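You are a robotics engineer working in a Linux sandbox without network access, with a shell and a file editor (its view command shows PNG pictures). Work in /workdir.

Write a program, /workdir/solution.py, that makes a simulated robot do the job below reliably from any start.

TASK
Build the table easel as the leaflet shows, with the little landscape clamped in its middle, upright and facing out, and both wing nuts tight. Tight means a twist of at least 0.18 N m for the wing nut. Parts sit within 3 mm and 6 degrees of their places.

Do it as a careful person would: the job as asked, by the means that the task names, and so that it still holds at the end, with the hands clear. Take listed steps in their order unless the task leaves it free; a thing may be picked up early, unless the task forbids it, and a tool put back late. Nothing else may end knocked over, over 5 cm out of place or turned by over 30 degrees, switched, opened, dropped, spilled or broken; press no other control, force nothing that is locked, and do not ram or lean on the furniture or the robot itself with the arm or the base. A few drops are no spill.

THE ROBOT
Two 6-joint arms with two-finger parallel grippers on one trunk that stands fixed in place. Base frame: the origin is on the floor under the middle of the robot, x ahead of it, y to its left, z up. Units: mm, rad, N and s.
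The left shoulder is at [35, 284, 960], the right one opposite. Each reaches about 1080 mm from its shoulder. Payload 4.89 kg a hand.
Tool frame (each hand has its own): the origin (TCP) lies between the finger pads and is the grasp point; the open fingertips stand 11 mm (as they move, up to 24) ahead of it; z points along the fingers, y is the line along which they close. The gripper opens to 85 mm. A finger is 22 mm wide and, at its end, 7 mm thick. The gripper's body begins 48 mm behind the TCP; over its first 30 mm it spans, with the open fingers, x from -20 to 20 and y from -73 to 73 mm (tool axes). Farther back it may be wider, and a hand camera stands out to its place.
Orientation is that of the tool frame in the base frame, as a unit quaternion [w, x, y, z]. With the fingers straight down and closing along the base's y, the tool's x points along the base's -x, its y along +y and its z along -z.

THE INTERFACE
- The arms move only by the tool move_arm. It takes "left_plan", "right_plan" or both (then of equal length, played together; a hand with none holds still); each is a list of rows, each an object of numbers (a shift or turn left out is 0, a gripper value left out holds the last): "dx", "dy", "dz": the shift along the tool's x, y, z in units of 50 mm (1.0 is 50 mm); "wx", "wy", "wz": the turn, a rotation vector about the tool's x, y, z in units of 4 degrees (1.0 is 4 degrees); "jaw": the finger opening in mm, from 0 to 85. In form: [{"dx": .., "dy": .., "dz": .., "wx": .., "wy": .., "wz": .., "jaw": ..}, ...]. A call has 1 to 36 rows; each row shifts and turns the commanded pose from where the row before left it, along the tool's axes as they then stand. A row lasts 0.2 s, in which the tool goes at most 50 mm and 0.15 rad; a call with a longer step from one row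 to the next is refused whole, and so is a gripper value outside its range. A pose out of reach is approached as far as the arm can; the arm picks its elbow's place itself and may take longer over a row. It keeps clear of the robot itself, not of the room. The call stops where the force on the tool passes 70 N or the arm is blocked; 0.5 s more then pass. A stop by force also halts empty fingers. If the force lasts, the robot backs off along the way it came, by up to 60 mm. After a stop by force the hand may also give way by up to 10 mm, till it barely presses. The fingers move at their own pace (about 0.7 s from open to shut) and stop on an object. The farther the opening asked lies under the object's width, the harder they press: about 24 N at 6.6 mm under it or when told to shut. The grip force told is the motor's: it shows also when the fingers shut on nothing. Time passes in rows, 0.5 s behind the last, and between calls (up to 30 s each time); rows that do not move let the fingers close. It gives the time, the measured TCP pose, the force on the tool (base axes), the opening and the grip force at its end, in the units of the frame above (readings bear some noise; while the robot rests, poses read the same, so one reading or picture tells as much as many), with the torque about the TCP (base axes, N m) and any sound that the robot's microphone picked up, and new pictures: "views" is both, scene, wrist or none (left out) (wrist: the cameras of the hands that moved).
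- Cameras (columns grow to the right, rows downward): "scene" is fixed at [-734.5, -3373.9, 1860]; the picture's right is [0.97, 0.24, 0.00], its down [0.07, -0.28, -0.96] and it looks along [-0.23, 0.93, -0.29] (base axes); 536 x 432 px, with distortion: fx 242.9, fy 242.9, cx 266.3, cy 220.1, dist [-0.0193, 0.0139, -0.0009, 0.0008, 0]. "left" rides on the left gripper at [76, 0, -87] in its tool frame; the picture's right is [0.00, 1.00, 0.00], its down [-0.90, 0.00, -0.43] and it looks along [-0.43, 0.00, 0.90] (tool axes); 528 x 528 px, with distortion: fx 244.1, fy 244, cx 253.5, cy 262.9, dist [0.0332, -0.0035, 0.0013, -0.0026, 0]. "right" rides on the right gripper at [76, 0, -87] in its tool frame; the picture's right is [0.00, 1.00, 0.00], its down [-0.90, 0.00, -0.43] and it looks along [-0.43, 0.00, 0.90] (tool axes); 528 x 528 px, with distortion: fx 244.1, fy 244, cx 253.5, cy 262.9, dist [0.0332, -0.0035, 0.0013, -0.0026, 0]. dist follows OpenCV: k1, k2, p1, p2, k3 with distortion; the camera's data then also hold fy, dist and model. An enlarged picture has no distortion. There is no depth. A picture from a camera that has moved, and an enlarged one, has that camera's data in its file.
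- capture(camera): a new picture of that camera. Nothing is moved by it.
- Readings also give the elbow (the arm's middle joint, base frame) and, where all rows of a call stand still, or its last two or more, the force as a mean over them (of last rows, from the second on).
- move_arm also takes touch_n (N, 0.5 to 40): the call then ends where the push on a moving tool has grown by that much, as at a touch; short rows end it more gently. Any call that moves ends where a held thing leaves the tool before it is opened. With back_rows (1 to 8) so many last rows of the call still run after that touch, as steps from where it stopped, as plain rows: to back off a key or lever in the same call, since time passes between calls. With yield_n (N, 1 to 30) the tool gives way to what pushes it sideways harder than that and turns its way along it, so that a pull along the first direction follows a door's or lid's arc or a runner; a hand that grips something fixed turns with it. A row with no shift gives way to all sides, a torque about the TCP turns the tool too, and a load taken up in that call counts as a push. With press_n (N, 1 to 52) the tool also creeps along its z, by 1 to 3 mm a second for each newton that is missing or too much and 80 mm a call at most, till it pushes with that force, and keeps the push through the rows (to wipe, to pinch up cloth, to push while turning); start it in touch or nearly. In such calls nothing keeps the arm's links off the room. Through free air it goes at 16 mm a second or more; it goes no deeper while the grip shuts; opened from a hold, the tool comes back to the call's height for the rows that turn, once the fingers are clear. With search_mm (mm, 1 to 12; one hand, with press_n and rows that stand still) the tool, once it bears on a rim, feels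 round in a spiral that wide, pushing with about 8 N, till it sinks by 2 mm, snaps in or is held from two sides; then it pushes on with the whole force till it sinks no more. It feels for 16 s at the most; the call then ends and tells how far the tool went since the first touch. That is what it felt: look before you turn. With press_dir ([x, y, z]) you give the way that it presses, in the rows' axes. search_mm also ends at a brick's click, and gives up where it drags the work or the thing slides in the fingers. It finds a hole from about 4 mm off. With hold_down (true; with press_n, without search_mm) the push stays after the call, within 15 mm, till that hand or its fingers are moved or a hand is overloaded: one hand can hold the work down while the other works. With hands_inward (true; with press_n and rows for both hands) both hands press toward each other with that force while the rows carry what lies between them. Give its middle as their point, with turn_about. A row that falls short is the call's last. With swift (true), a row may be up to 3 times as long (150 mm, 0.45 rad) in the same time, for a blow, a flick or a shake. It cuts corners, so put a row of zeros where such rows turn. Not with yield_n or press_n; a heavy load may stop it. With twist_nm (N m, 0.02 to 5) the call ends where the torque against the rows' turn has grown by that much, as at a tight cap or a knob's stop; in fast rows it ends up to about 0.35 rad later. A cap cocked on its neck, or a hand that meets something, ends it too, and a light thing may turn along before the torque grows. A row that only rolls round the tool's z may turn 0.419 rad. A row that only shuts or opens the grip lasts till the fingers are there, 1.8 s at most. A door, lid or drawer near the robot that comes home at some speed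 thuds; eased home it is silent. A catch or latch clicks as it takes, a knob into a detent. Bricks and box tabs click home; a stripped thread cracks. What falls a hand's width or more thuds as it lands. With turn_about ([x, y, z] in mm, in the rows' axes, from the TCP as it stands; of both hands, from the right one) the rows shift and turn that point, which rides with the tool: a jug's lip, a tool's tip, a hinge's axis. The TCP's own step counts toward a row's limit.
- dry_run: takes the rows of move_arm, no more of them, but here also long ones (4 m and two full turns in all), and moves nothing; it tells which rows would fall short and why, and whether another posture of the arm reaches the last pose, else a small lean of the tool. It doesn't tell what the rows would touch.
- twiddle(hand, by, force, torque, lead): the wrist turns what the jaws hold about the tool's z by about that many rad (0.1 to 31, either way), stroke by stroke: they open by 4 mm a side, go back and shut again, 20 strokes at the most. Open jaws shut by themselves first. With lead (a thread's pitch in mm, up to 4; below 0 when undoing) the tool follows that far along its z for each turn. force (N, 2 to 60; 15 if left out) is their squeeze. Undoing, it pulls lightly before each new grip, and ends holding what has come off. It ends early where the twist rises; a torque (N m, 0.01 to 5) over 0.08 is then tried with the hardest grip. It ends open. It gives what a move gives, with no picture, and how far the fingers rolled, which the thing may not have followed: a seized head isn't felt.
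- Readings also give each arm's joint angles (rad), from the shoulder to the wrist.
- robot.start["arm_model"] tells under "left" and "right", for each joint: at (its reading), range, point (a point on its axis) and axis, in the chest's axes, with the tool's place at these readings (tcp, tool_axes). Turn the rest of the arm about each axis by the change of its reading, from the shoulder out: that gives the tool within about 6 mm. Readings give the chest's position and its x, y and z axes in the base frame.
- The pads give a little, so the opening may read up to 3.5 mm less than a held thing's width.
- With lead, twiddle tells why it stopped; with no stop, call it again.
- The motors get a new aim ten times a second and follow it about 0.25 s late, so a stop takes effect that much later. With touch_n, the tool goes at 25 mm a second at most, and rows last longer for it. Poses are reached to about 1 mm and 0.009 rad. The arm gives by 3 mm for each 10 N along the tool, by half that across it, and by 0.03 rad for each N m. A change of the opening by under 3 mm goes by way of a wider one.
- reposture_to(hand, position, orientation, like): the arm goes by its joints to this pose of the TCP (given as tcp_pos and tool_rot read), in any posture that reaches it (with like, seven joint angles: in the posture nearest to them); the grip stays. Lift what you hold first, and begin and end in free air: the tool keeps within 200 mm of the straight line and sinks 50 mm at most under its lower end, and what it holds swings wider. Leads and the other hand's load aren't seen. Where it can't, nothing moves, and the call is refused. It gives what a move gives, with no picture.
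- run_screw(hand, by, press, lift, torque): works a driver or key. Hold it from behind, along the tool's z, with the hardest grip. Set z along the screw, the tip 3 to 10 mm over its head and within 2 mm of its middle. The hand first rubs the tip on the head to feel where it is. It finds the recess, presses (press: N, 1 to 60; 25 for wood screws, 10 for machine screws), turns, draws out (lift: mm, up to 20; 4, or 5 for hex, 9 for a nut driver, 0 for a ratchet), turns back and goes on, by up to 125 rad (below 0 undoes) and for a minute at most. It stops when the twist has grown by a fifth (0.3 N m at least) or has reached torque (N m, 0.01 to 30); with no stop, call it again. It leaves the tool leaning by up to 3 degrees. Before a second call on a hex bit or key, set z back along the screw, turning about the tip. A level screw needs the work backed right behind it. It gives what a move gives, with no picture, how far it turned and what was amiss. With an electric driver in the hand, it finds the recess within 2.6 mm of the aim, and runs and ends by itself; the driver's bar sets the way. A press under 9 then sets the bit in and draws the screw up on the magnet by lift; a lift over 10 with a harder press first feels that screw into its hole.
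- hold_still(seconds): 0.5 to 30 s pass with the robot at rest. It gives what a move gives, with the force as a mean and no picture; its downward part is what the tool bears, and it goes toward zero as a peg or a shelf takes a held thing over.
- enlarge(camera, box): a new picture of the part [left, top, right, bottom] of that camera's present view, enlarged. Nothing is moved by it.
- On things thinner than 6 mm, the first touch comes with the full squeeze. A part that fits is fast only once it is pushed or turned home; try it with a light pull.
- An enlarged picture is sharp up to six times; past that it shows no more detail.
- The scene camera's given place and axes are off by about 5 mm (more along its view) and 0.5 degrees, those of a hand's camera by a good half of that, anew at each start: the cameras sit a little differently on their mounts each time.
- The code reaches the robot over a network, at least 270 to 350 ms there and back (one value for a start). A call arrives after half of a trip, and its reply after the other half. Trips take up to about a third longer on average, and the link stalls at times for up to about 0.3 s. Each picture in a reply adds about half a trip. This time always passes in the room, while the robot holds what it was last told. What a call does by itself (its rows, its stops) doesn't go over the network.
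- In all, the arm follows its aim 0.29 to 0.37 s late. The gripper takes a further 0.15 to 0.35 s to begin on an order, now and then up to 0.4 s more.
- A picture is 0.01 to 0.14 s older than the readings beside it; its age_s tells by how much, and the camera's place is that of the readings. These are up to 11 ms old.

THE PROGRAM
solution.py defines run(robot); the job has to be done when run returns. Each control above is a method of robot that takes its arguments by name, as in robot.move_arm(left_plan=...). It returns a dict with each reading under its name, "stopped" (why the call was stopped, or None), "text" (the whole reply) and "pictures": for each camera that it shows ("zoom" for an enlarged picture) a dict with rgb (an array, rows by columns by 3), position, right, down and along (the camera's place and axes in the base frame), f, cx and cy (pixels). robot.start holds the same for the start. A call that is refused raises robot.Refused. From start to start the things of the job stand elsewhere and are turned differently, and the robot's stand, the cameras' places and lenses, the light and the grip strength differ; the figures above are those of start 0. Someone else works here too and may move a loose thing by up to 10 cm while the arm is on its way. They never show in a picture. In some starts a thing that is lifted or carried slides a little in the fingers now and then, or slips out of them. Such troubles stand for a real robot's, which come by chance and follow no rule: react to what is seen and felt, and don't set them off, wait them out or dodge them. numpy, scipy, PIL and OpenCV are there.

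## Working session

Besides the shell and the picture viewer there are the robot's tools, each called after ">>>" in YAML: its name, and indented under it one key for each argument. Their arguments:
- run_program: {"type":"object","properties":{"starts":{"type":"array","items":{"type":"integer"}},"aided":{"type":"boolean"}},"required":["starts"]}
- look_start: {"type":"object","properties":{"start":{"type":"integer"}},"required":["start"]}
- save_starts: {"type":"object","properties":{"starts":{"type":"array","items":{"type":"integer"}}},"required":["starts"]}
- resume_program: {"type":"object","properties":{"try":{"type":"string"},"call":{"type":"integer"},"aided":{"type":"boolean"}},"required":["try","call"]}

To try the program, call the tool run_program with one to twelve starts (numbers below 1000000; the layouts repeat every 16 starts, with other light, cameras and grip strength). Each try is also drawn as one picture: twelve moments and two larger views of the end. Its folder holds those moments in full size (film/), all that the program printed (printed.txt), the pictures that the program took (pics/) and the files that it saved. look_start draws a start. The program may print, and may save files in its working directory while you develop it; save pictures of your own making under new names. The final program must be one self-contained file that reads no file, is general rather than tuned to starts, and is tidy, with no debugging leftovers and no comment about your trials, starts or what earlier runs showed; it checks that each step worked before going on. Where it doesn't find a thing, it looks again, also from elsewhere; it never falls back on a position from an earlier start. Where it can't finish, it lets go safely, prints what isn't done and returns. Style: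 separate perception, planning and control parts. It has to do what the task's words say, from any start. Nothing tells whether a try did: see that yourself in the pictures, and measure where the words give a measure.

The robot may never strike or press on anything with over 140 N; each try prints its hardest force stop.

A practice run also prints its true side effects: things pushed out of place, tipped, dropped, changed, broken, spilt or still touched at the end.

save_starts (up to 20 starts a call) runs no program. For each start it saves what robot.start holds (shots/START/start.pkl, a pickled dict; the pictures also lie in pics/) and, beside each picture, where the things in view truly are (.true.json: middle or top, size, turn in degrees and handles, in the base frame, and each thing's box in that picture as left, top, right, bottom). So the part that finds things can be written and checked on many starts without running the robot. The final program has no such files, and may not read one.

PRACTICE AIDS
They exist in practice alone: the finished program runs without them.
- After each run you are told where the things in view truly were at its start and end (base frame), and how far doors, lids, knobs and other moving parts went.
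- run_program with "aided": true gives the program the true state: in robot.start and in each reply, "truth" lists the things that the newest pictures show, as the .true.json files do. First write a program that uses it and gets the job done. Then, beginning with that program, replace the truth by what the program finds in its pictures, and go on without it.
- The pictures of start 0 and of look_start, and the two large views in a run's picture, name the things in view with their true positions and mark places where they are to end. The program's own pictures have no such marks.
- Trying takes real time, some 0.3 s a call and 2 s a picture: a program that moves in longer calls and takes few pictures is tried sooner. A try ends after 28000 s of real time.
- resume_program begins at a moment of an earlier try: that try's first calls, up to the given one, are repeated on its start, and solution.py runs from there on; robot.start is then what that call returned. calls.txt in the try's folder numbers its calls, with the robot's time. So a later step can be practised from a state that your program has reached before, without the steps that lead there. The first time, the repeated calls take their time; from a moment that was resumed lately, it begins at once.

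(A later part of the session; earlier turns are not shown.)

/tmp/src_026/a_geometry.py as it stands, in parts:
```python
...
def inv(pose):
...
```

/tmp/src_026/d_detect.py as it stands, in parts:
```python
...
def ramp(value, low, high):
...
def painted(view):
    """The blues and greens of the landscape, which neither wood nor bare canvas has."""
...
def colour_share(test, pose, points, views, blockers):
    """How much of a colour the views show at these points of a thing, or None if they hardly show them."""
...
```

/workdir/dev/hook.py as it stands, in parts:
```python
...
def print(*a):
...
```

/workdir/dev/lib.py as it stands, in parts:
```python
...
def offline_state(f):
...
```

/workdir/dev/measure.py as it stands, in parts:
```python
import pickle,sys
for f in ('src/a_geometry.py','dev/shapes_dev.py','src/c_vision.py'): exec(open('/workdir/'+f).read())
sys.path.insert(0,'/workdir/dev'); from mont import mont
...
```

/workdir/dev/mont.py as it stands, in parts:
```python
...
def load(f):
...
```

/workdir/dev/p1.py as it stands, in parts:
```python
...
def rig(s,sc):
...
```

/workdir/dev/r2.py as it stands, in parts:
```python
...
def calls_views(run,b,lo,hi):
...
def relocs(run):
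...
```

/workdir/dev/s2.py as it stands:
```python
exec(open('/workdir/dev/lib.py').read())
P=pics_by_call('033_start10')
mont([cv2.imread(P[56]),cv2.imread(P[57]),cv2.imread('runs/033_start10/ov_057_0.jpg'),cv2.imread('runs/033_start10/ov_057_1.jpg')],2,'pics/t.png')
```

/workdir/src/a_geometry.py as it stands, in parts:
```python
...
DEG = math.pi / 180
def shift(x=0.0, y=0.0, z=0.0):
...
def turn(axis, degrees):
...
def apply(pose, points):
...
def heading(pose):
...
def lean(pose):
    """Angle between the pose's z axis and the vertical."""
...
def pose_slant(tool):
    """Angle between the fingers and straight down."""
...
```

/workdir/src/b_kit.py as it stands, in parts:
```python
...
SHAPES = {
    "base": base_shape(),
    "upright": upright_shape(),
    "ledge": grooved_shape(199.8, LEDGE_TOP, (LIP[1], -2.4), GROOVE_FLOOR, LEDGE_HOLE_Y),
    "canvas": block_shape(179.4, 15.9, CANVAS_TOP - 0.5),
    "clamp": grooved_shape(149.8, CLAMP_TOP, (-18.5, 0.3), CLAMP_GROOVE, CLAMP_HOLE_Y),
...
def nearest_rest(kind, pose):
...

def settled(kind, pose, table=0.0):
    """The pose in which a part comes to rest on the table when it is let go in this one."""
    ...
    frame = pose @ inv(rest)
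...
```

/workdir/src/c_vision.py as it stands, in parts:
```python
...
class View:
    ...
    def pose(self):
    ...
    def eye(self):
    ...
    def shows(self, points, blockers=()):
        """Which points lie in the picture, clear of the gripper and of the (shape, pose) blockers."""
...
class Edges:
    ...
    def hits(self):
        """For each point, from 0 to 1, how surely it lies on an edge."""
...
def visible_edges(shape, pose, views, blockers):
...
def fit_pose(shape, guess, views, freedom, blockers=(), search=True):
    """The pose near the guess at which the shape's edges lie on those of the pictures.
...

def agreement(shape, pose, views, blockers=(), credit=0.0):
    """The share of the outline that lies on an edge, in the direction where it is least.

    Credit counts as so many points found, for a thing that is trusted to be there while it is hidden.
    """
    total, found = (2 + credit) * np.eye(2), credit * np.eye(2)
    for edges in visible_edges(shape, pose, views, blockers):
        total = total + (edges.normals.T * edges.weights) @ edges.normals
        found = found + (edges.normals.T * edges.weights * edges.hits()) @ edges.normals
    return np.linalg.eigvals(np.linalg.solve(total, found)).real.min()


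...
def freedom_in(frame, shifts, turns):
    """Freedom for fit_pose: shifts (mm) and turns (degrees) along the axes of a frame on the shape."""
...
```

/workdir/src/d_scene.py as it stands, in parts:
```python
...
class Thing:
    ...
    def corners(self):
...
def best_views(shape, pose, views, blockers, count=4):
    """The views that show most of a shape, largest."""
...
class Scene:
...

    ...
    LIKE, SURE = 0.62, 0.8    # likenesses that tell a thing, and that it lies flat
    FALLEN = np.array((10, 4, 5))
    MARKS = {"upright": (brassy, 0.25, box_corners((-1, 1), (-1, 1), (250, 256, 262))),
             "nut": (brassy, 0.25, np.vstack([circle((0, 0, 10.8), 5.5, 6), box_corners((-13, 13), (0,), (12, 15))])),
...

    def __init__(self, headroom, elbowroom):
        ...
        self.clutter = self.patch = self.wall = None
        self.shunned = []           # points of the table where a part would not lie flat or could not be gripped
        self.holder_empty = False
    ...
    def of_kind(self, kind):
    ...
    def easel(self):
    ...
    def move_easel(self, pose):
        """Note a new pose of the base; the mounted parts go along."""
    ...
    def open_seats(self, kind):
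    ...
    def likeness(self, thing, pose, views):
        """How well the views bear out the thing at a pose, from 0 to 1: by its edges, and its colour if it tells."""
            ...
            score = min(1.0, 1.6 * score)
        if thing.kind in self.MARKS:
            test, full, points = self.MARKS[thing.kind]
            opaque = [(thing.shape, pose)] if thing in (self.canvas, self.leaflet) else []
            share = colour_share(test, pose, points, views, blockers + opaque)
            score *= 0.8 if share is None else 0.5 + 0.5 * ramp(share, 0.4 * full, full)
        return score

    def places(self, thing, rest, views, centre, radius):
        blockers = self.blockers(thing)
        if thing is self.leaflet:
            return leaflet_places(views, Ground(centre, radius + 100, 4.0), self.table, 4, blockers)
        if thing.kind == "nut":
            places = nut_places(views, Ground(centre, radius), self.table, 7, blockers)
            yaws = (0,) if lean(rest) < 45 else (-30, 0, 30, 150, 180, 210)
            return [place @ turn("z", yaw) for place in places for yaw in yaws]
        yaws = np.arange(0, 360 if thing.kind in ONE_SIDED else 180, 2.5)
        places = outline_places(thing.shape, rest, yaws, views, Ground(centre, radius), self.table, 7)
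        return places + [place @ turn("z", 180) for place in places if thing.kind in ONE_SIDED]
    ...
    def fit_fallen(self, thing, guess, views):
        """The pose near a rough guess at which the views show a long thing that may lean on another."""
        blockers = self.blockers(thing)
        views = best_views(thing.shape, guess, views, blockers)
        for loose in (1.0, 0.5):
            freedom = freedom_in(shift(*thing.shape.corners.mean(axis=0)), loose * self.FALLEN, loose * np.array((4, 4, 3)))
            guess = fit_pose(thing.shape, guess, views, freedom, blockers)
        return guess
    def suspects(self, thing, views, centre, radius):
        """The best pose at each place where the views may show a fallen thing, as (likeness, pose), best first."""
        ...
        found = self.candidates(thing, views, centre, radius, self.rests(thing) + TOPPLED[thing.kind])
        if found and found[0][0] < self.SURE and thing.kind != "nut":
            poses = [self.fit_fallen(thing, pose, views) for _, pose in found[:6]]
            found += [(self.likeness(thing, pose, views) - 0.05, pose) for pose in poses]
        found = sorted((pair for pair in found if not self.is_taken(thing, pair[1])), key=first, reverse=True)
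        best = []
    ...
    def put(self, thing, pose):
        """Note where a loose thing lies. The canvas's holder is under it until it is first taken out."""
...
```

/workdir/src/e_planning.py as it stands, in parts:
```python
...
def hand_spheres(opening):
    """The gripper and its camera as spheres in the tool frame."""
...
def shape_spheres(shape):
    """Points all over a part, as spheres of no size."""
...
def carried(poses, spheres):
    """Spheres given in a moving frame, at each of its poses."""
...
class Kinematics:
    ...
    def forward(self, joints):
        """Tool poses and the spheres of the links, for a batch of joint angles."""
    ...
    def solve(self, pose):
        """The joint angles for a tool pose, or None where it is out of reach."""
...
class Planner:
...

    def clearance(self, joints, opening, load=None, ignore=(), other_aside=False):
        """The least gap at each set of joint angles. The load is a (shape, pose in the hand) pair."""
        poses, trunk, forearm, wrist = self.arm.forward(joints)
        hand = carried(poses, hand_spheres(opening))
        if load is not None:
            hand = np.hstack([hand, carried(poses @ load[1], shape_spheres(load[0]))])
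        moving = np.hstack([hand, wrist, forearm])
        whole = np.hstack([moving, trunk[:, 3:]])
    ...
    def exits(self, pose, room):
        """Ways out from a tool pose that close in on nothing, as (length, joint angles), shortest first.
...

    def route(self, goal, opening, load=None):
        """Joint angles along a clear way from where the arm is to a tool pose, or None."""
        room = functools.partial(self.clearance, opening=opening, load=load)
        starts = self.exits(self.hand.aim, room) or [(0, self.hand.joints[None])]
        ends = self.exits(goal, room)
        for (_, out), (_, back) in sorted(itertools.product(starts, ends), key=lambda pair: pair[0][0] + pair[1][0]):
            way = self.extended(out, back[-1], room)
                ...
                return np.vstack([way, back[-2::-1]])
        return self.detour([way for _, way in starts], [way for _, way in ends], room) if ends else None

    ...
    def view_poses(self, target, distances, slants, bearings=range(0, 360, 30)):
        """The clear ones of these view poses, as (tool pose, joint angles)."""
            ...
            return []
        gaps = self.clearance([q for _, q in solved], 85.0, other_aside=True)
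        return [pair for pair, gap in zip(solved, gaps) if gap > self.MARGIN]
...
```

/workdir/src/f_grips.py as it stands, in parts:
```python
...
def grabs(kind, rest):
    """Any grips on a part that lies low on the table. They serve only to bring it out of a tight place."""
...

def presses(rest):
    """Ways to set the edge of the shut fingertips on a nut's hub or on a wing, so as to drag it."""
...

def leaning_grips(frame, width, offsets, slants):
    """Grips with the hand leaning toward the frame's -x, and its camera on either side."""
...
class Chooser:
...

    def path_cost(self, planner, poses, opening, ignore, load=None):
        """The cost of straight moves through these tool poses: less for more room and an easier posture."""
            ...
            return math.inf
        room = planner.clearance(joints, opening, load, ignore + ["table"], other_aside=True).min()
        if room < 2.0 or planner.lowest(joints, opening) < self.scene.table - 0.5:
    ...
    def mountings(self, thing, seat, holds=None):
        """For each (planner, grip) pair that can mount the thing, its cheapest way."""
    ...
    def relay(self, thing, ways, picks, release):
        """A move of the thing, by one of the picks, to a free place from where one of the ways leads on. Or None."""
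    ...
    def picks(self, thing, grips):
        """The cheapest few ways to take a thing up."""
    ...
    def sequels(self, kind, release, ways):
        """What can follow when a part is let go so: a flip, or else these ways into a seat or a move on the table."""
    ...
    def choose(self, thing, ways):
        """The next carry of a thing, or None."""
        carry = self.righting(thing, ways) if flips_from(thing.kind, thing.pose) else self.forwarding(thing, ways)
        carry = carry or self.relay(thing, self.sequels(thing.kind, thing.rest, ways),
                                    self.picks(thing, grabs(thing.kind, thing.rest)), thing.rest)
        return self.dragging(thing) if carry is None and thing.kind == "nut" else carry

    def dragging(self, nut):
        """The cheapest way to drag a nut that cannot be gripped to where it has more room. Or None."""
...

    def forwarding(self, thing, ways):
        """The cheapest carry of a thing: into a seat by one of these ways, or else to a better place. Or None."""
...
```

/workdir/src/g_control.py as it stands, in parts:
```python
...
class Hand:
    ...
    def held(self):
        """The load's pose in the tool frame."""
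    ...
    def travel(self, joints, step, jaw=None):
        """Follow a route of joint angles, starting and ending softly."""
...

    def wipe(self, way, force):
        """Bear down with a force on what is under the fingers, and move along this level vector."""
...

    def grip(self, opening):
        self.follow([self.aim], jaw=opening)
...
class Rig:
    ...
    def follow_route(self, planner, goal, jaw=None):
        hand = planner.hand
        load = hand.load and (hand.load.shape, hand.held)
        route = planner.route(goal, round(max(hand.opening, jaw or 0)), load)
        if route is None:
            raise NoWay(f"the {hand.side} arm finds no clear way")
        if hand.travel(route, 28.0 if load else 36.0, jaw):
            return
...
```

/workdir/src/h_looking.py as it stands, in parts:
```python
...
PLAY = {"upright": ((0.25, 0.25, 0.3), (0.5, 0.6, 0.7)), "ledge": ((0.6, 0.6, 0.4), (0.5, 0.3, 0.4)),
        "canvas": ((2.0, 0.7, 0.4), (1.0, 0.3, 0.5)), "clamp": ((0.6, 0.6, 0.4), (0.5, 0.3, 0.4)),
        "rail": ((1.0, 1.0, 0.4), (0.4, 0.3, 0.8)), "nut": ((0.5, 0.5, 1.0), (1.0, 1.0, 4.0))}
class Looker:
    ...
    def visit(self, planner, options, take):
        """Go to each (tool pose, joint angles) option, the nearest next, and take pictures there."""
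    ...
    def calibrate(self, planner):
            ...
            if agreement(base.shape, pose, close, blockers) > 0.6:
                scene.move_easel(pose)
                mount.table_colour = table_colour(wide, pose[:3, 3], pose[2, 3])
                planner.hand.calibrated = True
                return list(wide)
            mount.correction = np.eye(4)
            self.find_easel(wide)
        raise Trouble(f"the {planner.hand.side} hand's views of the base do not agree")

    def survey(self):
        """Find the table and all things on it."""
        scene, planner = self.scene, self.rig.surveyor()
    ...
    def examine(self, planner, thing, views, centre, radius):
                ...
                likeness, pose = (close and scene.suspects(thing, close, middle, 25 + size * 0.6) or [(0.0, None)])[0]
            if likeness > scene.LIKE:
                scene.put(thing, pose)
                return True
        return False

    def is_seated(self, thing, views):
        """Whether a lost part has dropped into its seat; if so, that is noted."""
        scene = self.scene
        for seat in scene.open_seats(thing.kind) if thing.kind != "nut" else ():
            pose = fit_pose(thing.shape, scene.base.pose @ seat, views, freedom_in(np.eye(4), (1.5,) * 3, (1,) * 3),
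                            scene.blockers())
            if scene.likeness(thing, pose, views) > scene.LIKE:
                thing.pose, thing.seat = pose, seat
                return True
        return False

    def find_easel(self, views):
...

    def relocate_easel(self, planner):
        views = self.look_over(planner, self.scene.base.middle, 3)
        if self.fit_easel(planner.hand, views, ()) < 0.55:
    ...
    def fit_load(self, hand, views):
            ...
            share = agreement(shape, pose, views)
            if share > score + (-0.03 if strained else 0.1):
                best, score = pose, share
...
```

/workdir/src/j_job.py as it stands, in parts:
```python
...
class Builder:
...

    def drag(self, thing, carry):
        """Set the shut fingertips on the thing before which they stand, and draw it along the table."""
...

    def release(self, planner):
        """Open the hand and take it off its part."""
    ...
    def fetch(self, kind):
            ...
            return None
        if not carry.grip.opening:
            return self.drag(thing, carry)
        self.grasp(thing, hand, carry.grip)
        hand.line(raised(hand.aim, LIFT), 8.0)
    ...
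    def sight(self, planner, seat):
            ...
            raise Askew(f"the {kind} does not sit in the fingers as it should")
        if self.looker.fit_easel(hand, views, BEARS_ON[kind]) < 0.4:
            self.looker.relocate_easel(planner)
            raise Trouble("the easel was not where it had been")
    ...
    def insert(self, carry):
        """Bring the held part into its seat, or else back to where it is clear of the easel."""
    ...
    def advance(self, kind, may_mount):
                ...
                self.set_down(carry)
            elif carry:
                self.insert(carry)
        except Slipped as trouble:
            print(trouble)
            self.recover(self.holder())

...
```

View /workdir/pics/t.png

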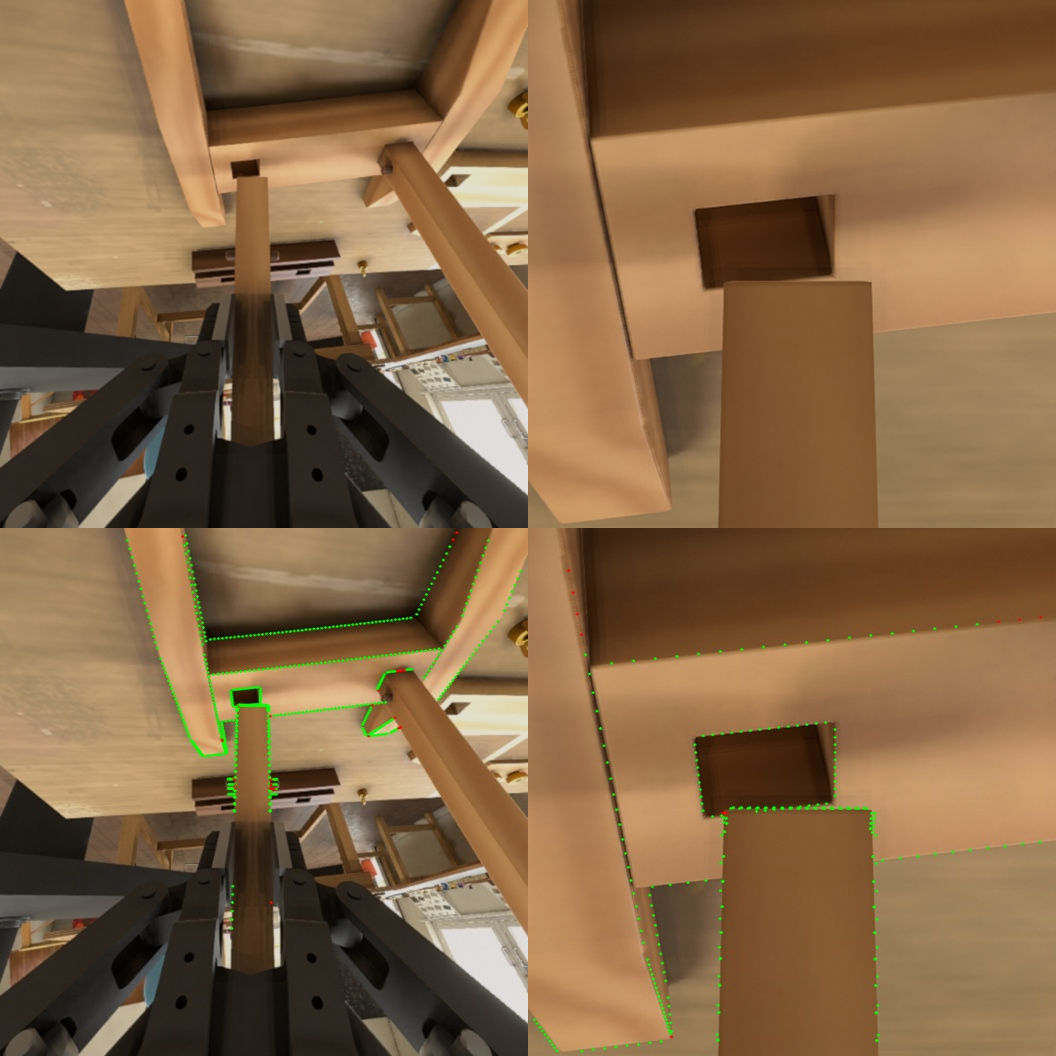

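```bash
cd /workdir && cp -r src src_033 && python3 - <<'E'
import re
def sub(f,a,b,n=1):
    s=open(f).read(); assert s.count(a)>=1,(f,a); assert n!=1 or s.count(a)==1,(f,a,s.count(a)); open(f,'w').write(s.replace(a,b))
def cut(f,a,b):
    s=open(f).read(); i=s.index(a); j=s.index(b,i+1); open(f,'w').write(s[:i]+s[j:])
# --- drag out
cut('src/f_grips.py','def presses(rest):','def leaning_grips')
cut('src/f_grips.py','    def dragging(self, nut):','    def forwarding(')
sub('src/f_grips.py','''        carry = carry or self.relay(thing, self.sequels(thing.kind, thing.rest, ways),
                                    self.picks(thing, grabs(thing.kind, thing.rest)), thing.rest)
        return self.dragging(thing) if carry is None and thing.kind == "nut" else carry
''','''        return carry or self.relay(thing, self.sequels(thing.kind, thing.rest, ways),
                                   self.picks(thing, grabs(thing.kind, thing.rest)), thing.rest)
''')
cut('src/g_control.py','    def wipe(self','    def grip(self')
cut('src/j_job.py','    def drag(self','    def release(')
sub('src/j_job.py','''        if not carry.grip.opening:
            return self.drag(thing, carry)
''','')
sub('src/d_scene.py','where a part would not lie flat or could not be gripped','where a part could not be put down')
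# --- room of the hand as it is
sub('src/e_planning.py','''    def clearance(self, joints, opening, load=None, ignore=(), other_aside=False):
        """The least gap at each set of joint angles. The load is a (shape, pose in the hand) pair."""
        poses, trunk, forearm, wrist = self.arm.forward(joints)
        hand = carried(poses, hand_spheres(opening))
        if load is not None:
            hand = np.hstack([hand, carried(poses @ load[1], shape_spheres(load[0]))])
''','''    def own_spheres(self, jaw=None):
        """The hand as it is, with its load, and as it will be once its fingers have gone to this opening."""
        hand = self.hand
        spheres = [hand_spheres(opening) for opening in {round(hand.opening), round(jaw or hand.opening)}]
        if hand.load:
            spheres.append(carried(hand.held[None], shape_spheres(hand.load.shape))[0])
        return np.vstack(spheres)

    def clearance(self, joints, spheres, ignore=(), other_aside=False):
        """The least gap at each set of joint angles, with these spheres (tool frame) for the hand."""
        poses, trunk, forearm, wrist = self.arm.forward(joints)
        hand = carried(poses, spheres)
''')
sub('src/e_planning.py','''    def route(self, goal, opening, load=None):
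        """Joint angles along a clear way from where the arm is to a tool pose, or None."""
        room = functools.partial(self.clearance, opening=opening, load=load)
        starts = self.exits(self.hand.aim, room) or [(0, self.hand.joints[None])]
        ends = self.exits(goal, room)
''','''    def route(self, goal, jaw=None):
        """Joint angles along a clear way from where the arm is to a tool pose, or None."""
        room = functools.partial(self.clearance, spheres=self.own_spheres(jaw))
        starts = self.exits(self.hand.aim, room) or [(0, self.hand.joints[None])]
        ends = self.exits(goal, room)
        if not ends or room(ends[0][1][0])[0] < -2.0:
            return None
''')
sub('src/e_planning.py','[way for _, way in ends], room) if ends else None','[way for _, way in ends], room)')
sub('src/e_planning.py','solved], 85.0, other_aside=True)','solved], self.own_spheres(), other_aside=True)')
sub('src/f_grips.py','def path_cost(self, planner, poses, opening, ignore, load=None):','def path_cost(self, planner, poses, opening, ignore):')
sub('src/f_grips.py','planner.clearance(joints, opening, load, ignore + ["table"]','planner.clearance(joints, hand_spheres(opening), ignore + ["table"]')
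sub('src/g_control.py','''        load = hand.load and (hand.load.shape, hand.held)
        route = planner.route(goal, round(max(hand.opening, jaw or 0)), load)
''','''        route = planner.route(goal, jaw)
''')
sub('src/g_control.py','28.0 if load else 36.0','28.0 if hand.load else 36.0')
# --- pooled agreement
sub('src/c_vision.py','''def agreement(shape, pose, views, blockers=(), credit=0.0):
    """The share of the outline that lies on an edge, in the direction where it is least.

    Credit counts as so many points found, for a thing that is trusted to be there while it is hidden.
    """
    total, found = (2 + credit) * np.eye(2), credit * np.eye(2)
    for edges in visible_edges(shape, pose, views, blockers):
        total = total + (edges.normals.T * edges.weights) @ edges.normals
        found = found + (edges.normals.T * edges.weights * edges.hits()) @ edges.normals
    return np.linalg.eigvals(np.linalg.solve(total, found)).real.min()
''','''def share_found(outlines, credit=0.0):
    """The share of these Edges that lies on edges of the pictures, in the direction where it is least.

    Credit counts as so many points found, for a thing that is trusted to be there while it is hidden.
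    """
    total, found = (2 + credit) * np.eye(2), credit * np.eye(2)
    for edges in outlines:
        total = total + (edges.normals.T * edges.weights) @ edges.normals
        found = found + (edges.normals.T * edges.weights * edges.hits()) @ edges.normals
    return np.linalg.eigvals(np.linalg.solve(total, found)).real.min()


def agreement(shape, pose, views, blockers=(), credit=0.0):
    return share_found(visible_edges(shape, pose, views, blockers), credit)
''')
sub('src/h_looking.py','''        scene.move_easel(pose)
        for part in scene.easel():
            if part.kind in kinds:
                blockers = scene.blockers(part) + load
                guess = base.pose @ part.seat if part.kind == "upright" else part.pose
                part.pose = fit_pose(part.shape, guess, views, freedom_in(np.eye(4), *PLAY[part.kind]), blockers)
                score = max(score, agreement(part.shape, part.pose, views, blockers) - 0.2)
        return score
''','''        scene.move_easel(pose)
        outlines = visible_edges(base.shape, pose, views, blockers)
        for part in scene.easel():
            if part.kind in kinds:
                blockers = scene.blockers(part) + load
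                guess = base.pose @ part.seat if part.kind == "upright" else part.pose
                part.pose = fit_pose(part.shape, guess, views, freedom_in(np.eye(4), *PLAY[part.kind]), blockers)
                outlines += visible_edges(part.shape, part.pose, views, blockers)
        return share_found(outlines, credit=3.0)
''')
sub('src/h_looking.py','''    def relocate_easel(self, planner):
        views =''','''    def relocate_easel(self):
        """See where the easel stands, with a hand whose view no part blocks."""
        planner = next(planner for planner in self.rig.planners if not planner.hand.load)
        views =''')
sub('src/j_job.py','''BEARS_ON[kind]) < 0.4:
            self.looker.relocate_easel(planner)''','''BEARS_ON[kind]) < 0.35:
            self.looker.relocate_easel()''')
sub('src/h_looking.py','(-0.03 if strained else 0.1)','(-0.03 if strained else 0.06 + loose / 70)')
E
grep -n "clearance(\|\.route(" src/*.py dev/p[0-9].py dev/smoke.py dev/e[89].py | grep -v "solid.clearance\|STAND"; cat dev/smoke.py; cat dev/p1.py
```

```text
src/a_geometry.py:104:    def clearance(self, points):
src/e_planning.py:170:    def clearance(self, joints, spheres, ignore=(), other_aside=False):
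src/e_planning.py:286:        gaps = self.clearance([q for _, q in solved], self.own_spheres(), other_aside=True)
src/f_grips.py:151:        room = planner.clearance(joints, hand_spheres(opening), ignore + ["table"], other_aside=True).min()
src/g_control.py:180:        route = planner.route(goal, jaw)
dev/p1.py:43:                    r=p.route(g@c.grip.pose,round(c.grip.width),(th.shape,inv(c.grip.pose)))
dev/p5.py:27:            g=min(s.clearance(apply(inv(base.pose)@pose,th.shape.corners)).min() for s in base.shape.solids)
dev/p6.py:12:            g=min(s.clearance(apply(inv(base.pose)@pose,th.shape.corners)).min() for s in base.shape.solids)
dev/e8.py:21:        goal = next(g for g in goals if pl.arm.solve(g) is not None and pl.clearance(pl.arm.solve(g), 60.0, other_aside=True)[0] > 8)
dev/e9.py:25:            if q is not None and (best is None or d < best[0]) and pl.clearance(q, 30.0, (th.shape, hand.held), other_aside=True)[0] > 3 and b.chooser.path_cost(pl, [g, g @ shift(z=-45)], 30.0, []) < 1e9: best = d, g
# kinematic stub: catches plain errors in the first calls
import pickle, runpy, os, numpy as np
from scipy.spatial.transform import Rotation as R
os.makedirs('/tmp/smoke', exist_ok=True); os.chdir('/tmp/smoke')
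class Robot:
    class Refused(Exception): pass
    def __init__(s): s.start = pickle.load(open('/workdir/shots/0/start.pkl', 'rb')); s.n = 0
    def __getattr__(s, name):
        def f(**k):
            s.n += 1
            if s.n > 3: raise s.Refused('stub')
            return dict(s.start, stopped=None, text='')
        return f
runpy.run_path('/workdir/solution.py')['run'](Robot())
exec(open('/workdir/dev/lib.py').read())
NAMES={'base':'easel base','upright':'easel upright','ledge':'dark easel ledge','canvas':'little landscape','clamp':'pale easel clamp','rail':'head rail','nut':'wing nut','leaflet':'leaflet'}
cal=pickle.load(open('/workdir/data/cal.pkl','rb'))
import os
def scene_of(s):
    f=f'/workdir/data/scene{s}.pkl'
    sc=Scene(1000,1000)
    if not os.path.exists(f):
        d,m,w,z=load_survey(s); m.correction=cal[s][0]; base=cal[s][1]; m.table_colour=table_colour(w,base[:3,3],720)
        sc.table=base[2,3]; sc.base.pose=base
        lost=sc.find([t for t in sc.things if t.kind!='holder'],w,base[:3,3],520); sc.map_clutter(w)
        print('lost',[t.kind for t in lost],'leaflet',sc.leaflet.pose[:3,3],heading(sc.leaflet.pose),'canvas',heading(sc.canvas.pose))
        pickle.dump((sc.table,[t.pose for t in sc.things],sc.clutter),open(f,'wb'))
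    sc.table,poses,sc.clutter=pickle.load(open(f,'rb'))
    for t,p in zip(sc.things,poses): t.pose=p
    sc.mark_ground(); return sc
class R: pass
def rig(s,sc):
    r=R(); r.start=pickle.load(open(f'/workdir/shots/{s}/start.pkl','rb'))
    hands=[Hand(r,'left'),Hand(r,'right')]; hands[1].calibrated=True
    return [Planner(hands[0],hands[1],sc),Planner(hands[1],hands[0],sc)]
def play(s,flip=0,routes=False):
        sc=scene_of(s); pl=rig(s,sc); ch=Chooser(sc,pl); t0=time.time(); sc.face_from_leaflet()
        sc.base.pose=sc.base.pose@turn('z',flip); out=f'{s} {flip}: '; worst=999
        for p in pl: p.hand.joints=p.PARKED; p.hand.aim=p.arm.tool(p.PARKED)
        for kind in ORDER:
            for k in range(6):
                if not any(t.seat is None for t in sc.of_kind(kind)): break
                th,c=ch.next_carry(kind)
                if c is None:
                    out+=kind[:3].upper()+' NONE | '; th.seat=sc.open_seats(kind)[0]; th.pose=sc.base.pose@th.seat; continue
                tool=th.pose@c.grip.pose; p=c.planner
                out+='%s %s %.1f t%.0f%s| '%(kind[:3],p.hand.side[0],c.cost,pose_slant(tool),' RELAY' if c.seat is None else '')
                p.hand.calibrated=True
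                goal=c.goal if c.seat is None else sc.base.pose@c.seat
                for q in (p.arm.solve(tool),p.arm.solve(goal@c.grip.pose)):
                    worst=min(worst,sphere_gaps(p.arm.spheres(q)[None],p.other.arm.spheres(p.PARKED)[None])[0])
                if routes:
                    t1=time.time(); p.other.joints=p.PARKED; p.other.aim=p.other.arm.tool(p.PARKED)
                    if p.route(tool@shift(z=-STANDOFF),round(c.grip.opening)) is None: out+='NOROUTE1 '
                    p.hand.aim=raised(tool,LIFT); p.hand.joints=p.arm.solve(p.hand.aim); th.pose=None
                    g=raised(goal,LIFT) if c.seat is None else goal@entry_stages(kind,c.seat)[0]
                    r=p.route(g@c.grip.pose,round(c.grip.width),(th.shape,inv(c.grip.pose)))
                    if r is None: out+='NOROUTE2 '
                    if time.time()-t1>6: out+='(%.0fs) '%(time.time()-t1)
                    p.hand.aim=ch.retreat(p,th,goal@c.grip.pose,c.grip.opening)[1]; p.hand.joints=p.arm.solve(p.hand.aim)
                sc.holder_empty|=th is sc.canvas
                th.pose,th.seat=goal,c.seat
        print(out,'other %.0f'%worst,round(time.time()-t0),flush=True)
if __name__=='__main__':
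  for s in map(int,sys.argv[2:]): play(s,routes='r' in sys.argv[1],flip=180*('f' in sys.argv[1]))
```

```bash
cd /workdir && python3 - <<'E'
def sub(f,a,b,n=1):
    s=open(f).read(); assert s.count(a)>=1,(f,a); assert n!=1 or s.count(a)==1,(f,a,s.count(a)); open(f,'w').write(s.replace(a,b))
sub('src/d_scene.py','''    FALLEN = np.array((10, 4, 5))
    MARKS''','''    # For some things a colour, the share of it that they should show, and the points on them that show it.
    MARKS''')
sub('src/d_scene.py','''        if thing.kind in self.MARKS:
            test, full, points = self.MARKS[thing.kind]
            opaque = [(thing.shape, pose)] if thing in (self.canvas, self.leaflet) else []
            share = colour_share(test, pose, points, views, blockers + opaque)
            score *= 0.8 if share is None else 0.5 + 0.5 * ramp(share, 0.4 * full, full)
        return score
''','''        if thing.kind in self.MARKS:
            colour = self.colouring(thing, pose, views)
            score *= 0.8 if colour is None else 0.5 + 0.5 * colour
        return score

    def colouring(self, thing, pose, views):
        """How well the views show a thing's telling colour at a pose, from 0 to 1. None if they hardly show its place."""
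        test, full, points = self.MARKS[thing.kind]
        opaque = [(thing.shape, pose)] if thing in (self.canvas, self.leaflet) else []
        share = colour_share(test, pose, points, views, self.blockers(thing) + opaque)
        return share and ramp(share, 0.4 * full, full)

    def is_reversed(self, views):
        """Whether the views show the canvas to face the other way than was thought."""
        front, back = (self.colouring(self.canvas, self.canvas.pose @ turn("z", yaw), views) for yaw in (0, 180))
        return (0.3 if back is None else back) > (0.3 if front is None else front)
''')
sub('src/d_scene.py','''        """The pose near a rough guess at which the views show a long thing that may lean on another."""
        blockers = self.blockers(thing)
        views = best_views(thing.shape, guess, views, blockers)
        for loose in (1.0, 0.5):
            freedom = freedom_in(shift(*thing.shape.corners.mean(axis=0)), loose * self.FALLEN, loose * np.array((4, 4, 3)))
''','''        """The pose near a rough guess at which the views show a thing that may lean on another."""
        shifts, turns = np.array([(2, 2, 2), (14, 14, 8)] if thing.kind == "nut" else [(10, 4, 5), (4, 4, 3)])
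        blockers = self.blockers(thing)
        views = best_views(thing.shape, guess, views, blockers)
        for loose in (1.0, 0.5):
            freedom = freedom_in(shift(*thing.shape.corners.mean(axis=0)), loose * shifts, loose * turns)
''')
sub('src/d_scene.py','if found and found[0][0] < self.SURE and thing.kind != "nut":','if found and found[0][0] < self.SURE:')
sub('src/h_looking.py','''            if likeness > scene.LIKE:
                scene.put(thing, pose)
                return True
        return False
''','''            if likeness > scene.LIKE:
                scene.put(thing, pose)
                if thing is scene.canvas:
                    self.check_facing(planner)
                return True
        return False

    def check_facing(self, planner):
        """See from before or behind which side of the canvas is painted. The wrong way round, it is not mounted."""
        canvas = self.scene.canvas
        bearings = heading(canvas.pose) + np.array([-125, -90, -55, 55, 90, 125])
        options = planner.view_poses(canvas.middle, (300, 380, 460), (35, 50), bearings)
        nearest = sorted(options, key=lambda option: planner.travel(option[1]))[:1]
        if self.scene.is_reversed(self.visit(planner, nearest, planner.hand.picture)):
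            canvas.pose, canvas.seat = canvas.pose @ turn("z", 180), None
''')
sub('src/j_job.py','''            elif carry:
                self.insert(carry)
''','''            elif carry:
                self.insert(carry)
                if kind == "canvas":
                    self.looker.check_facing(carry.planner)
''')
E
cat dev/r2.py dev/r3.py; grep -h "RESULT dropped\|RESULT trouble" runs/033*/log.txt | cut -c1-220
```

```text
from lib import *
def calls_views(run,b,lo,hi):
    out=[]; P=pics_by_call(run); L={int(l.split()[0][1:]):l for l in open(f'/workdir/runs/{run}/log.txt') if l.startswith('  #')}
    for n,f in P.items():
        if lo<=n<=hi:
            prev=L[max(k for k in L if k<n)]; side='left_plan' not in prev; gap=float(prev.split('gap ')[1].split()[0])
            v=view_of(f,b.rig.planners[side].hand,gap); v.n=n; v.zoom='zoom' in f; v.f=f; out.append(v)
    return out
def relocs(run):
    "(kind, first call, last call, truth) of each drop"
    L=open(f'/workdir/runs/{run}/log.txt').read().split('\n'); out=[]; n=0; start=0
    for l in L:
        if l.startswith('  #'): n=int(l.split()[0][1:])
        if l.startswith('> relocate'): start=n
        if l.startswith('RESULT dropped'):
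            w=l.split(); t=eval(l.split('truth ')[1].split(' believed')[0]); out.append((w[2],start,int(w[6]),t))
    return out
if __name__=='__main__':
  ims=[]
  for run,end in (('032_start14',117),('032_start7',120),('032_start0',160),('032_start7',184)):
    kind,lo,hi,t=next(r for r in relocs(run) if r[2]==end)
    b=offline_state(f'/workdir/runs/{run}/state_{end}.pkl'); sc=b.scene; th=sc.of_kind(kind)[0]; th.pose=None
    V=calls_views(run,b,lo,hi); print(run,kind,t,[(v.n,v.zoom) for v in V][:8])
    c=np.r_[t['centre'][:2],sc.table]
    for rests in (RESTS[kind],TOPPLED[kind][:1],TOPPLED[kind][1:]):
        print('  ',[('%.2f'%l,round(np.linalg.norm(apply(p,th.shape.corners.mean(0))[:2]-c[:2])),round(lean(p)),sc.is_taken(th,p)) for l,p in sc.candidates(th,V[:2],c+(20,20,0),240,rests)[:4]])
    for v in V[:2]:
        px=v.pixels(np.array([t['centre']]))[0]; im=np.pad(np.asarray(v.lens['rgb'])[...,::-1],((100,100),(100,100),(0,0))); x,y=map(int,px+100)
        ims.append(cv2.resize(im[y-100:y+100,x-100:x+100],(330,330),interpolation=cv2.INTER_CUBIC))
  cv2.imwrite('/workdir/pics/t.png',np.vstack([np.hstack(ims[:4]),np.hstack(ims[4:])]))
from r2 import *
def events():
    for f in sorted(glob.glob('/workdir/runs/0[23]*/log.txt')):
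        run=f.split('/')[3]; txt=open(f).read()
        if 'RESULT dropped' in txt:
            for kind,lo,hi,t in relocs(run): yield run,kind,lo,hi,t
        elif 'RESULT' in txt:
            for l in txt.split('\n'):
                w=l.split()
                if l.startswith('RESULT') and 'call' in w and '{' in l:
                    t=eval(l[l.index('{'):]); yield run,w[1],int(w[4])-4,int(w[4]),t
if __name__=='__main__':
  E=[e for e in events() if e[1] in sys.argv[1].split(',')]
  for run,kind,lo,hi,t in E[int(sys.argv[2])::int(sys.argv[3])]:
    b=offline_state(f'/workdir/runs/{run}/state_{hi}.pkl'); sc=b.scene; c=np.array(t['centre'])
    th=min(sc.of_kind(kind),key=lambda x:0 if x.pose is None else np.linalg.norm(x.middle-c)); th.pose=None
    V=calls_views(run,b,lo,hi); W=[v for v in V if not v.zoom][:2]; Z=[v for v in V if v.zoom][:2]; t0=time.time()
    def show(S): return [('%.2f'%l,round(np.linalg.norm((lambda q:(q.min(0)+q.max(0))/2)(apply(p,th.shape.corners))-c)),round(lean(p))) for l,p in S[:2]]
    print(run[1:3]+run[9:],hi,kind,'tilt',t['tilt'],'z',c[2],show(sc.suspects(th,W,np.r_[c[:2]+20,sc.table],240)),'| close',Z and show(sc.suspects(th,Z,np.r_[c[:2]+3,sc.table],48 if kind=='nut' else 140)),'%.0fs'%(time.time()-t0),flush=True)
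RESULT dropped nut 0 0 call 269 truth {'centre': [688.0, -3.0, 732.0], 'yaw': 52.0, 'tilt': 29} believed False
RESULT trouble the nut is lost
RESULT dropped nut 0 0 call 286 truth {'centre': [636.0, 17.0, 729.0], 'yaw': -164.0, 'tilt': 0} believed ('in base', array([-34.3, -50.4,  10.3]), 'mid', array([634.7,  16.9, 730.1]), 'lean 0')
RESULT trouble 'NoneType' object is not subscriptable
RESULT dropped nut 0 0 call 176 truth {'centre': [688.0, 0.0, 732.0], 'yaw': 46.0, 'tilt': 27} believed False
RESULT trouble the nut is lost
RESULT dropped nut 0 0 call 194 truth {'centre': [622.0, 30.0, 729.0], 'yaw': 63.0, 'tilt': 0} believed ('in base', array([-44.6, -64.6,   9.7]), 'mid', array([622.1,  29.5, 728.9]), 'lean 0')
RESULT dropped nut 0 0 call 244 truth {'centre': [766.0, -65.0, 730.0], 'yaw': 124.0, 'tilt': 8} believed ('in base', array([122.6, -21.4,   9.7]), 'mid', array([766.4, -65.5, 728.9]), 'lean 0')
RESULT dropped nut 0 0 call 304 truth {'centre': [662.0, 29.0, 732.0], 'yaw': -126.0, 'tilt': 46} believed False
RESULT trouble the nut is lost
RESULT dropped nut 0 0 call 205 truth {'centre': [487.0, -521.0, 731.0], 'yaw': 175.0, 'tilt': 20} believed False
RESULT trouble the nut is lost
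RESULT dropped nut 0 0 call 220 truth {'centre': [471.0, -467.0, 729.0], 'yaw': 149.0, 'tilt': 0} believed ('in base', array([ 15.9, -38.7,   9.8]), 'mid', array([ 486.1, -522.2,  729.3]), 'lean 0')
RESULT dropped nut 0 0 call 280 truth {'centre': [502.0, -630.0, 730.0], 'yaw': -90.0, 'tilt': 4} believed ('in base', array([124.8, -20.4,   9.4]), 'mid', array([ 502.5, -630.1,  729.3]), 'lean 0')
RESULT dropped nut 0 0 call 308 truth {'centre': [481.0, -485.0, 729.0], 'yaw': 6.0, 'tilt': 0} believed ('in base', array([-20. , -42.4,   9.4]), 'mid', array([ 481.2, -485.2,  729.3]), 'lean 0')
RESULT trouble the nut is lost
RESULT trouble the nut is lost
```

```bash
cd /workdir && export OMP_NUM_THREADS=1 && sed -i "s/if l.startswith('RESULT dropped'):/if l.startswith('RESULT dropped') and 'truth {' in l:/" dev/r2.py && sed -i "s#for f in sorted(glob.glob('/workdir/runs/0\[23\]\*/log.txt'))#for f in sorted(glob.glob('/workdir/runs/0[23]*/log.txt'))#" dev/r3.py && cd dev && (python3 r3.py nut 0 2 > /tmp/a.txt 2>&1 & python3 r3.py nut 1 2 > /tmp/b.txt 2>&1; wait; cat /tmp/a.txt /tmp/b.txt | sort | cut -c1-200)
```

```text
250 42 nut tilt 90 z 727.0 [('0.76', 2, 90), ('0.31', 224, 90)] | close [] 14s
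2515 44 nut tilt 0 z 729.0 [('0.41', 1, 0)] | close [] 10s
2515 60 nut tilt 0 z 729.0 [('0.80', 1, 0), ('0.73', 39, 90)] | close [] 13s
2515 75 nut tilt 0 z 729.0 [('0.83', 39, 90), ('0.83', 1, 0)] | close [] 20s
2515 90 nut tilt 125 z 727.0 [('0.81', 46, 90), ('0.73', 2, 126)] | close [] 13s
254 100 nut tilt 125 z 727.0 [('0.79', 1, 126), ('0.49', 188, 90)] | close [] 19s
254 44 nut tilt 0 z 729.0 [('0.76', 1, 1), ('0.68', 234, 90)] | close [] 18s
254 58 nut tilt 0 z 729.0 [('0.73', 1, 3), ('0.64', 234, 96)] | close [] 18s
254 72 nut tilt 0 z 729.0 [('0.72', 1, 2), ('0.54', 243, 117)] | close [] 20s
254 86 nut tilt 0 z 729.0 [('0.81', 1, 0), ('0.43', 247, 126)] | close [] 15s
258 46 nut tilt 0 z 729.0 [('0.82', 1, 0)] | close [] 6s
258 62 nut tilt 0 z 729.0 [('0.81', 0, 0), ('0.30', 257, 126)] | close [] 9s
258 78 nut tilt 90 z 727.0 [('0.83', 3, 90), ('0.34', 190, 90)] | close [] 13s
258 92 nut tilt 90 z 727.0 [('0.86', 3, 90), ('0.48', 88, 90)] | close [] 11s
320 145 nut tilt 90 z 727.0 [('0.79', 1, 90), ('0.16', 177, 90)] | close [('0.83', 1, 90)] 15s
3214 159 nut tilt 90 z 727.0 [('0.25', 176, 126)] | close [] 7s
3214 45 nut tilt 0 z 729.0 [('0.70', 1, 4)] | close [('0.85', 1, 0)] 15s
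3214 63 nut tilt 90 z 727.0 [('0.69', 4, 90), ('0.19', 181, 126)] | close [('0.77', 4, 89)] 22s
322 125 nut tilt 90 z 727.0 [('0.56', 3, 86), ('0.35', 191, 90)] | close [('0.89', 4, 90)] 20s
322 189 nut tilt 0 z 729.0 [('0.62', 5, 89)] | close [('0.88', 1, 0)] 11s
322 44 nut tilt 125 z 727.0 [('0.75', 1, 121), ('0.48', 61, 90)] | close [('0.86', 2, 126)] 36s
322 92 nut tilt 90 z 727.0 [('0.67', 5, 88)] | close [('0.86', 5, 90)] 12s
327 138 nut tilt 90 z 727.0 [('0.72', 1, 90)] | close [('0.68', 1, 92)] 14s
327 67 nut tilt 90 z 727.0 [('0.71', 3, 93), ('0.18', 200, 90)] | close [('0.81', 2, 90)] 12s
3310 269 nut tilt 29 z 732.0 [('0.66', 2, 19), ('0.33', 165, 126)] | close [('0.87', 3, 29)] 15s
3310 286 nut tilt 0 z 729.0 [('0.75', 56, 24)] | close [] 7s
336 176 nut tilt 27 z 732.0 [('0.60', 2, 12)] | close [('0.35', 7, 127)] 10s
336 194 nut tilt 0 z 729.0 [('0.74', 74, 25)] | close [('0.09', 24, 129)] 13s
336 244 nut tilt 8 z 730.0 [('0.64', 102, 138)] | close [] 6s
336 304 nut tilt 46 z 732.0 [('0.56', 11, 126)] | close [('0.82', 40, 27), ('0.50', 4, 33)] 16s
338 205 nut tilt 20 z 731.0 [('0.58', 7, 87)] | close [('0.77', 1, 19)] 10s
338 220 nut tilt 0 z 729.0 [('0.71', 1, 0)] | close [] 5s
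338 280 nut tilt 4 z 730.0 [('0.66', 108, 0)] | close [] 4s
338 308 nut tilt 0 z 729.0 [('0.59', 39, 15)] | close [] 7s
```

```bash
cd /workdir && python3 - <<'E'
def sub(f,a,b,n=1):
    s=open(f).read(); assert s.count(a)>=1,(f,a); assert n!=1 or s.count(a)==1,(f,a,s.count(a)); open(f,'w').write(s.replace(a,b))
sub('src/d_scene.py','''            found += [(self.likeness(thing, pose, views) - 0.05, pose) for pose in poses]
''','''            found += [(self.likeness(thing, pose, views) - 0.05, pose) for pose in poses if is_propped(thing.kind, pose)]
''')
sub('src/b_kit.py','''def settled(kind''','''def is_propped(kind, pose):
    """Whether a part in this pose has one end clearly off the table."""
    tilt = lean(pose @ inv(nearest_rest(kind, pose)))
    return tilt * DEG * np.ptp(SHAPES[kind].corners, axis=0).max() > 7.0


def settled(kind''')
E
cat > dev/r6.py <<'E'
from r2 import *
for run,hi in (('033_start10',269),('033_start8',205),('033_start6',176),('033_start6',304)):
    kind,lo,hi,t=next(r for r in relocs(run) if r[2]==hi)
    b=offline_state(f'/workdir/runs/{run}/state_{hi}.pkl'); sc=b.scene; c=np.array(t['centre'])
    th=next(x for x in sc.of_kind(kind) if x.pose is None)
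    V=calls_views(run,b,lo,hi); Z=[v for v in V if v.zoom and v.shows(c[None])[0]]
    S=sc.suspects(th,Z[:2],np.r_[c[:2]+3,sc.table],48); print(run,t,len(Z),[(round(l,2),round(lean(p))) for l,p in S])
    sc.put(th,S[0][1]); ways=b.chooser.mountings(th,sc.open_seats('nut')[0]); cr=b.chooser.choose(th,ways)
    print('   in base',apply(inv(sc.base.pose),th.middle),cr and (cr.cost,cr.seat is None,pose_slant(th.pose@cr.grip.pose),cr.grip.width))
E
export OMP_NUM_THREADS=1; cd dev && python3 r6.py; (python3 r3.py ledge,clamp,rail 0 2 > /tmp/a.txt 2>&1 & python3 r3.py ledge,clamp,rail 1 2 > /tmp/b.txt 2>&1; wait; cat /tmp/a.txt /tmp/b.txt | sort | cut -c1-200)
```

```text
033_start10 {'centre': [688.0, -3.0, 732.0], 'yaw': 52.0, 'tilt': 29} 4 [(np.float64(0.87), 29)]
   in base [ 20.56 -37.83  15.13] None
033_start8 {'centre': [487.0, -521.0, 731.0], 'yaw': 175.0, 'tilt': 20} 4 [(np.float64(0.77), 19)]
   in base [ 14.82 -38.2   12.83] None
033_start6 {'centre': [688.0, 0.0, 732.0], 'yaw': 46.0, 'tilt': 27} 4 [(np.float64(0.29), 0)]
   in base [ 22.73 -35.8    9.68] None
033_start6 {'centre': [662.0, 29.0, 732.0], 'yaw': -126.0, 'tilt': 46} 4 [(np.float64(0.82), 27), (np.float64(0.5), 33)]
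   in base [ 21.98 -38.26  15.  ] None
250 119 clamp tilt 0 z 732.0 [('0.96', 1, 0), ('0.42', 196, 90)] | close [] 16s
250 132 clamp tilt 0 z 732.0 [('0.92', 1, 0), ('0.48', 109, 0)] | close [] 14s
250 148 ledge tilt 0 z 735.0 [('0.96', 2, 0), ('0.46', 111, 180)] | close [] 22s
250 162 ledge tilt 180 z 735.0 [('0.91', 1, 180), ('0.50', 111, 180)] | close [] 16s
250 56 rail tilt 0 z 727.0 [('0.93', 2, 0), ('0.60', 229, 0)] | close [] 6s
250 70 rail tilt 0 z 727.0 [('0.94', 1, 0), ('0.57', 232, 0)] | close [] 5s
250 84 rail tilt 0 z 727.0 [('0.94', 2, 0), ('0.51', 235, 0)] | close [] 5s
250 99 clamp tilt 0 z 732.0 [('0.87', 1, 0), ('0.49', 108, 0)] | close [] 16s
2515 104 rail tilt 0 z 727.0 [('0.89', 2, 0), ('0.48', 149, 90)] | close [] 6s
2515 118 rail tilt 0 z 727.0 [('0.89', 1, 0), ('0.50', 149, 90)] | close [] 5s
2515 133 rail tilt 0 z 727.0 [('0.92', 1, 0), ('0.42', 143, 90)] | close [] 3s
2515 147 clamp tilt 0 z 732.0 [('0.94', 1, 0), ('0.38', 211, 90)] | close [] 11s
2515 167 ledge tilt 0 z 735.0 [('0.88', 1, 0), ('0.50', 56, 0)] | close [] 21s
2515 181 ledge tilt 0 z 735.0 [('0.84', 2, 0), ('0.49', 57, 0)] | close [] 18s
254 114 rail tilt 180 z 727.0 [('0.90', 2, 0), ('0.47', 171, 0)] | close [] 4s
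254 128 clamp tilt 0 z 732.0 [('0.89', 1, 0), ('0.56', 248, 90)] | close [] 22s
254 142 clamp tilt 0 z 732.0 [('0.93', 2, 0), ('0.54', 112, 0)] | close [] 21s
254 156 clamp tilt 0 z 732.0 [('0.95', 2, 0), ('0.50', 259, 180)] | close [] 21s
254 170 ledge tilt 180 z 735.0 [('0.97', 2, 180), ('0.45', 145, 90)] | close [] 22s
258 106 rail tilt 0 z 727.0 [('0.87', 1, 0), ('0.52', 141, 0)] | close [] 4s
258 127 rail tilt 0 z 727.0 [('0.86', 1, 0), ('0.56', 143, 0)] | close [] 5s
258 142 rail tilt 0 z 727.0 [('0.90', 0, 0), ('0.41', 202, 90)] | close [] 5s
258 156 clamp tilt 0 z 732.0 [('0.90', 1, 0), ('0.54', 119, 90)] | close [] 27s
258 170 clamp tilt 0 z 732.0 [('0.96', 0, 0), ('0.41', 131, 0)] | close [] 23s
258 184 clamp tilt 0 z 732.0 [('0.93', 0, 0), ('0.45', 134, 0)] | close [] 25s
258 199 ledge tilt 0 z 735.0 [('0.88', 1, 0), ('0.43', 145, 180)] | close [] 19s
258 214 ledge tilt 180 z 735.0 [('0.97', 1, 180), ('0.43', 108, 180)] | close [] 19s
320 160 clamp tilt 180 z 732.0 [('0.94', 2, 180), ('0.49', 225, 0)] | close [] 17s
320 53 ledge tilt 180 z 735.0 [('0.86', 2, 180), ('0.40', 111, 180)] | close [('0.63', 2, 180), ('0.34', 150, 180)] 41s
320 99 ledge tilt 180 z 735.0 [('0.95', 2, 180), ('0.53', 111, 180)] | close [('0.97', 1, 180), ('0.23', 106, 180)] 32s
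3214 117 ledge tilt 0 z 735.0 [('0.28', 159, 177), ('0.27', 28, 7)] | close [('0.33', 126, 90), ('0.31', 185, 90)] 56s
3214 172 clamp tilt 0 z 732.0 [('0.84', 1, 0), ('0.46', 135, 0)] | close [] 25s
322 157 ledge tilt 0 z 735.0 [('0.83', 1, 0), ('0.42', 60, 180)] | close [] 14s
322 171 ledge tilt 0 z 735.0 [('0.89', 1, 0), ('0.52', 34, 0)] | close [] 18s
322 203 clamp tilt 0 z 732.0 [('0.82', 1, 0), ('0.49', 120, 0)] | close [] 27s
327 120 ledge tilt 174 z 743.0 [('0.90', 1, 174), ('0.32', 58, 98)] | close [('0.93', 1, 174), ('0.31', 136, 87)] 55s
327 184 clamp tilt 180 z 732.0 [('0.96', 2, 180), ('0.46', 166, 180)] | close [] 31s
```

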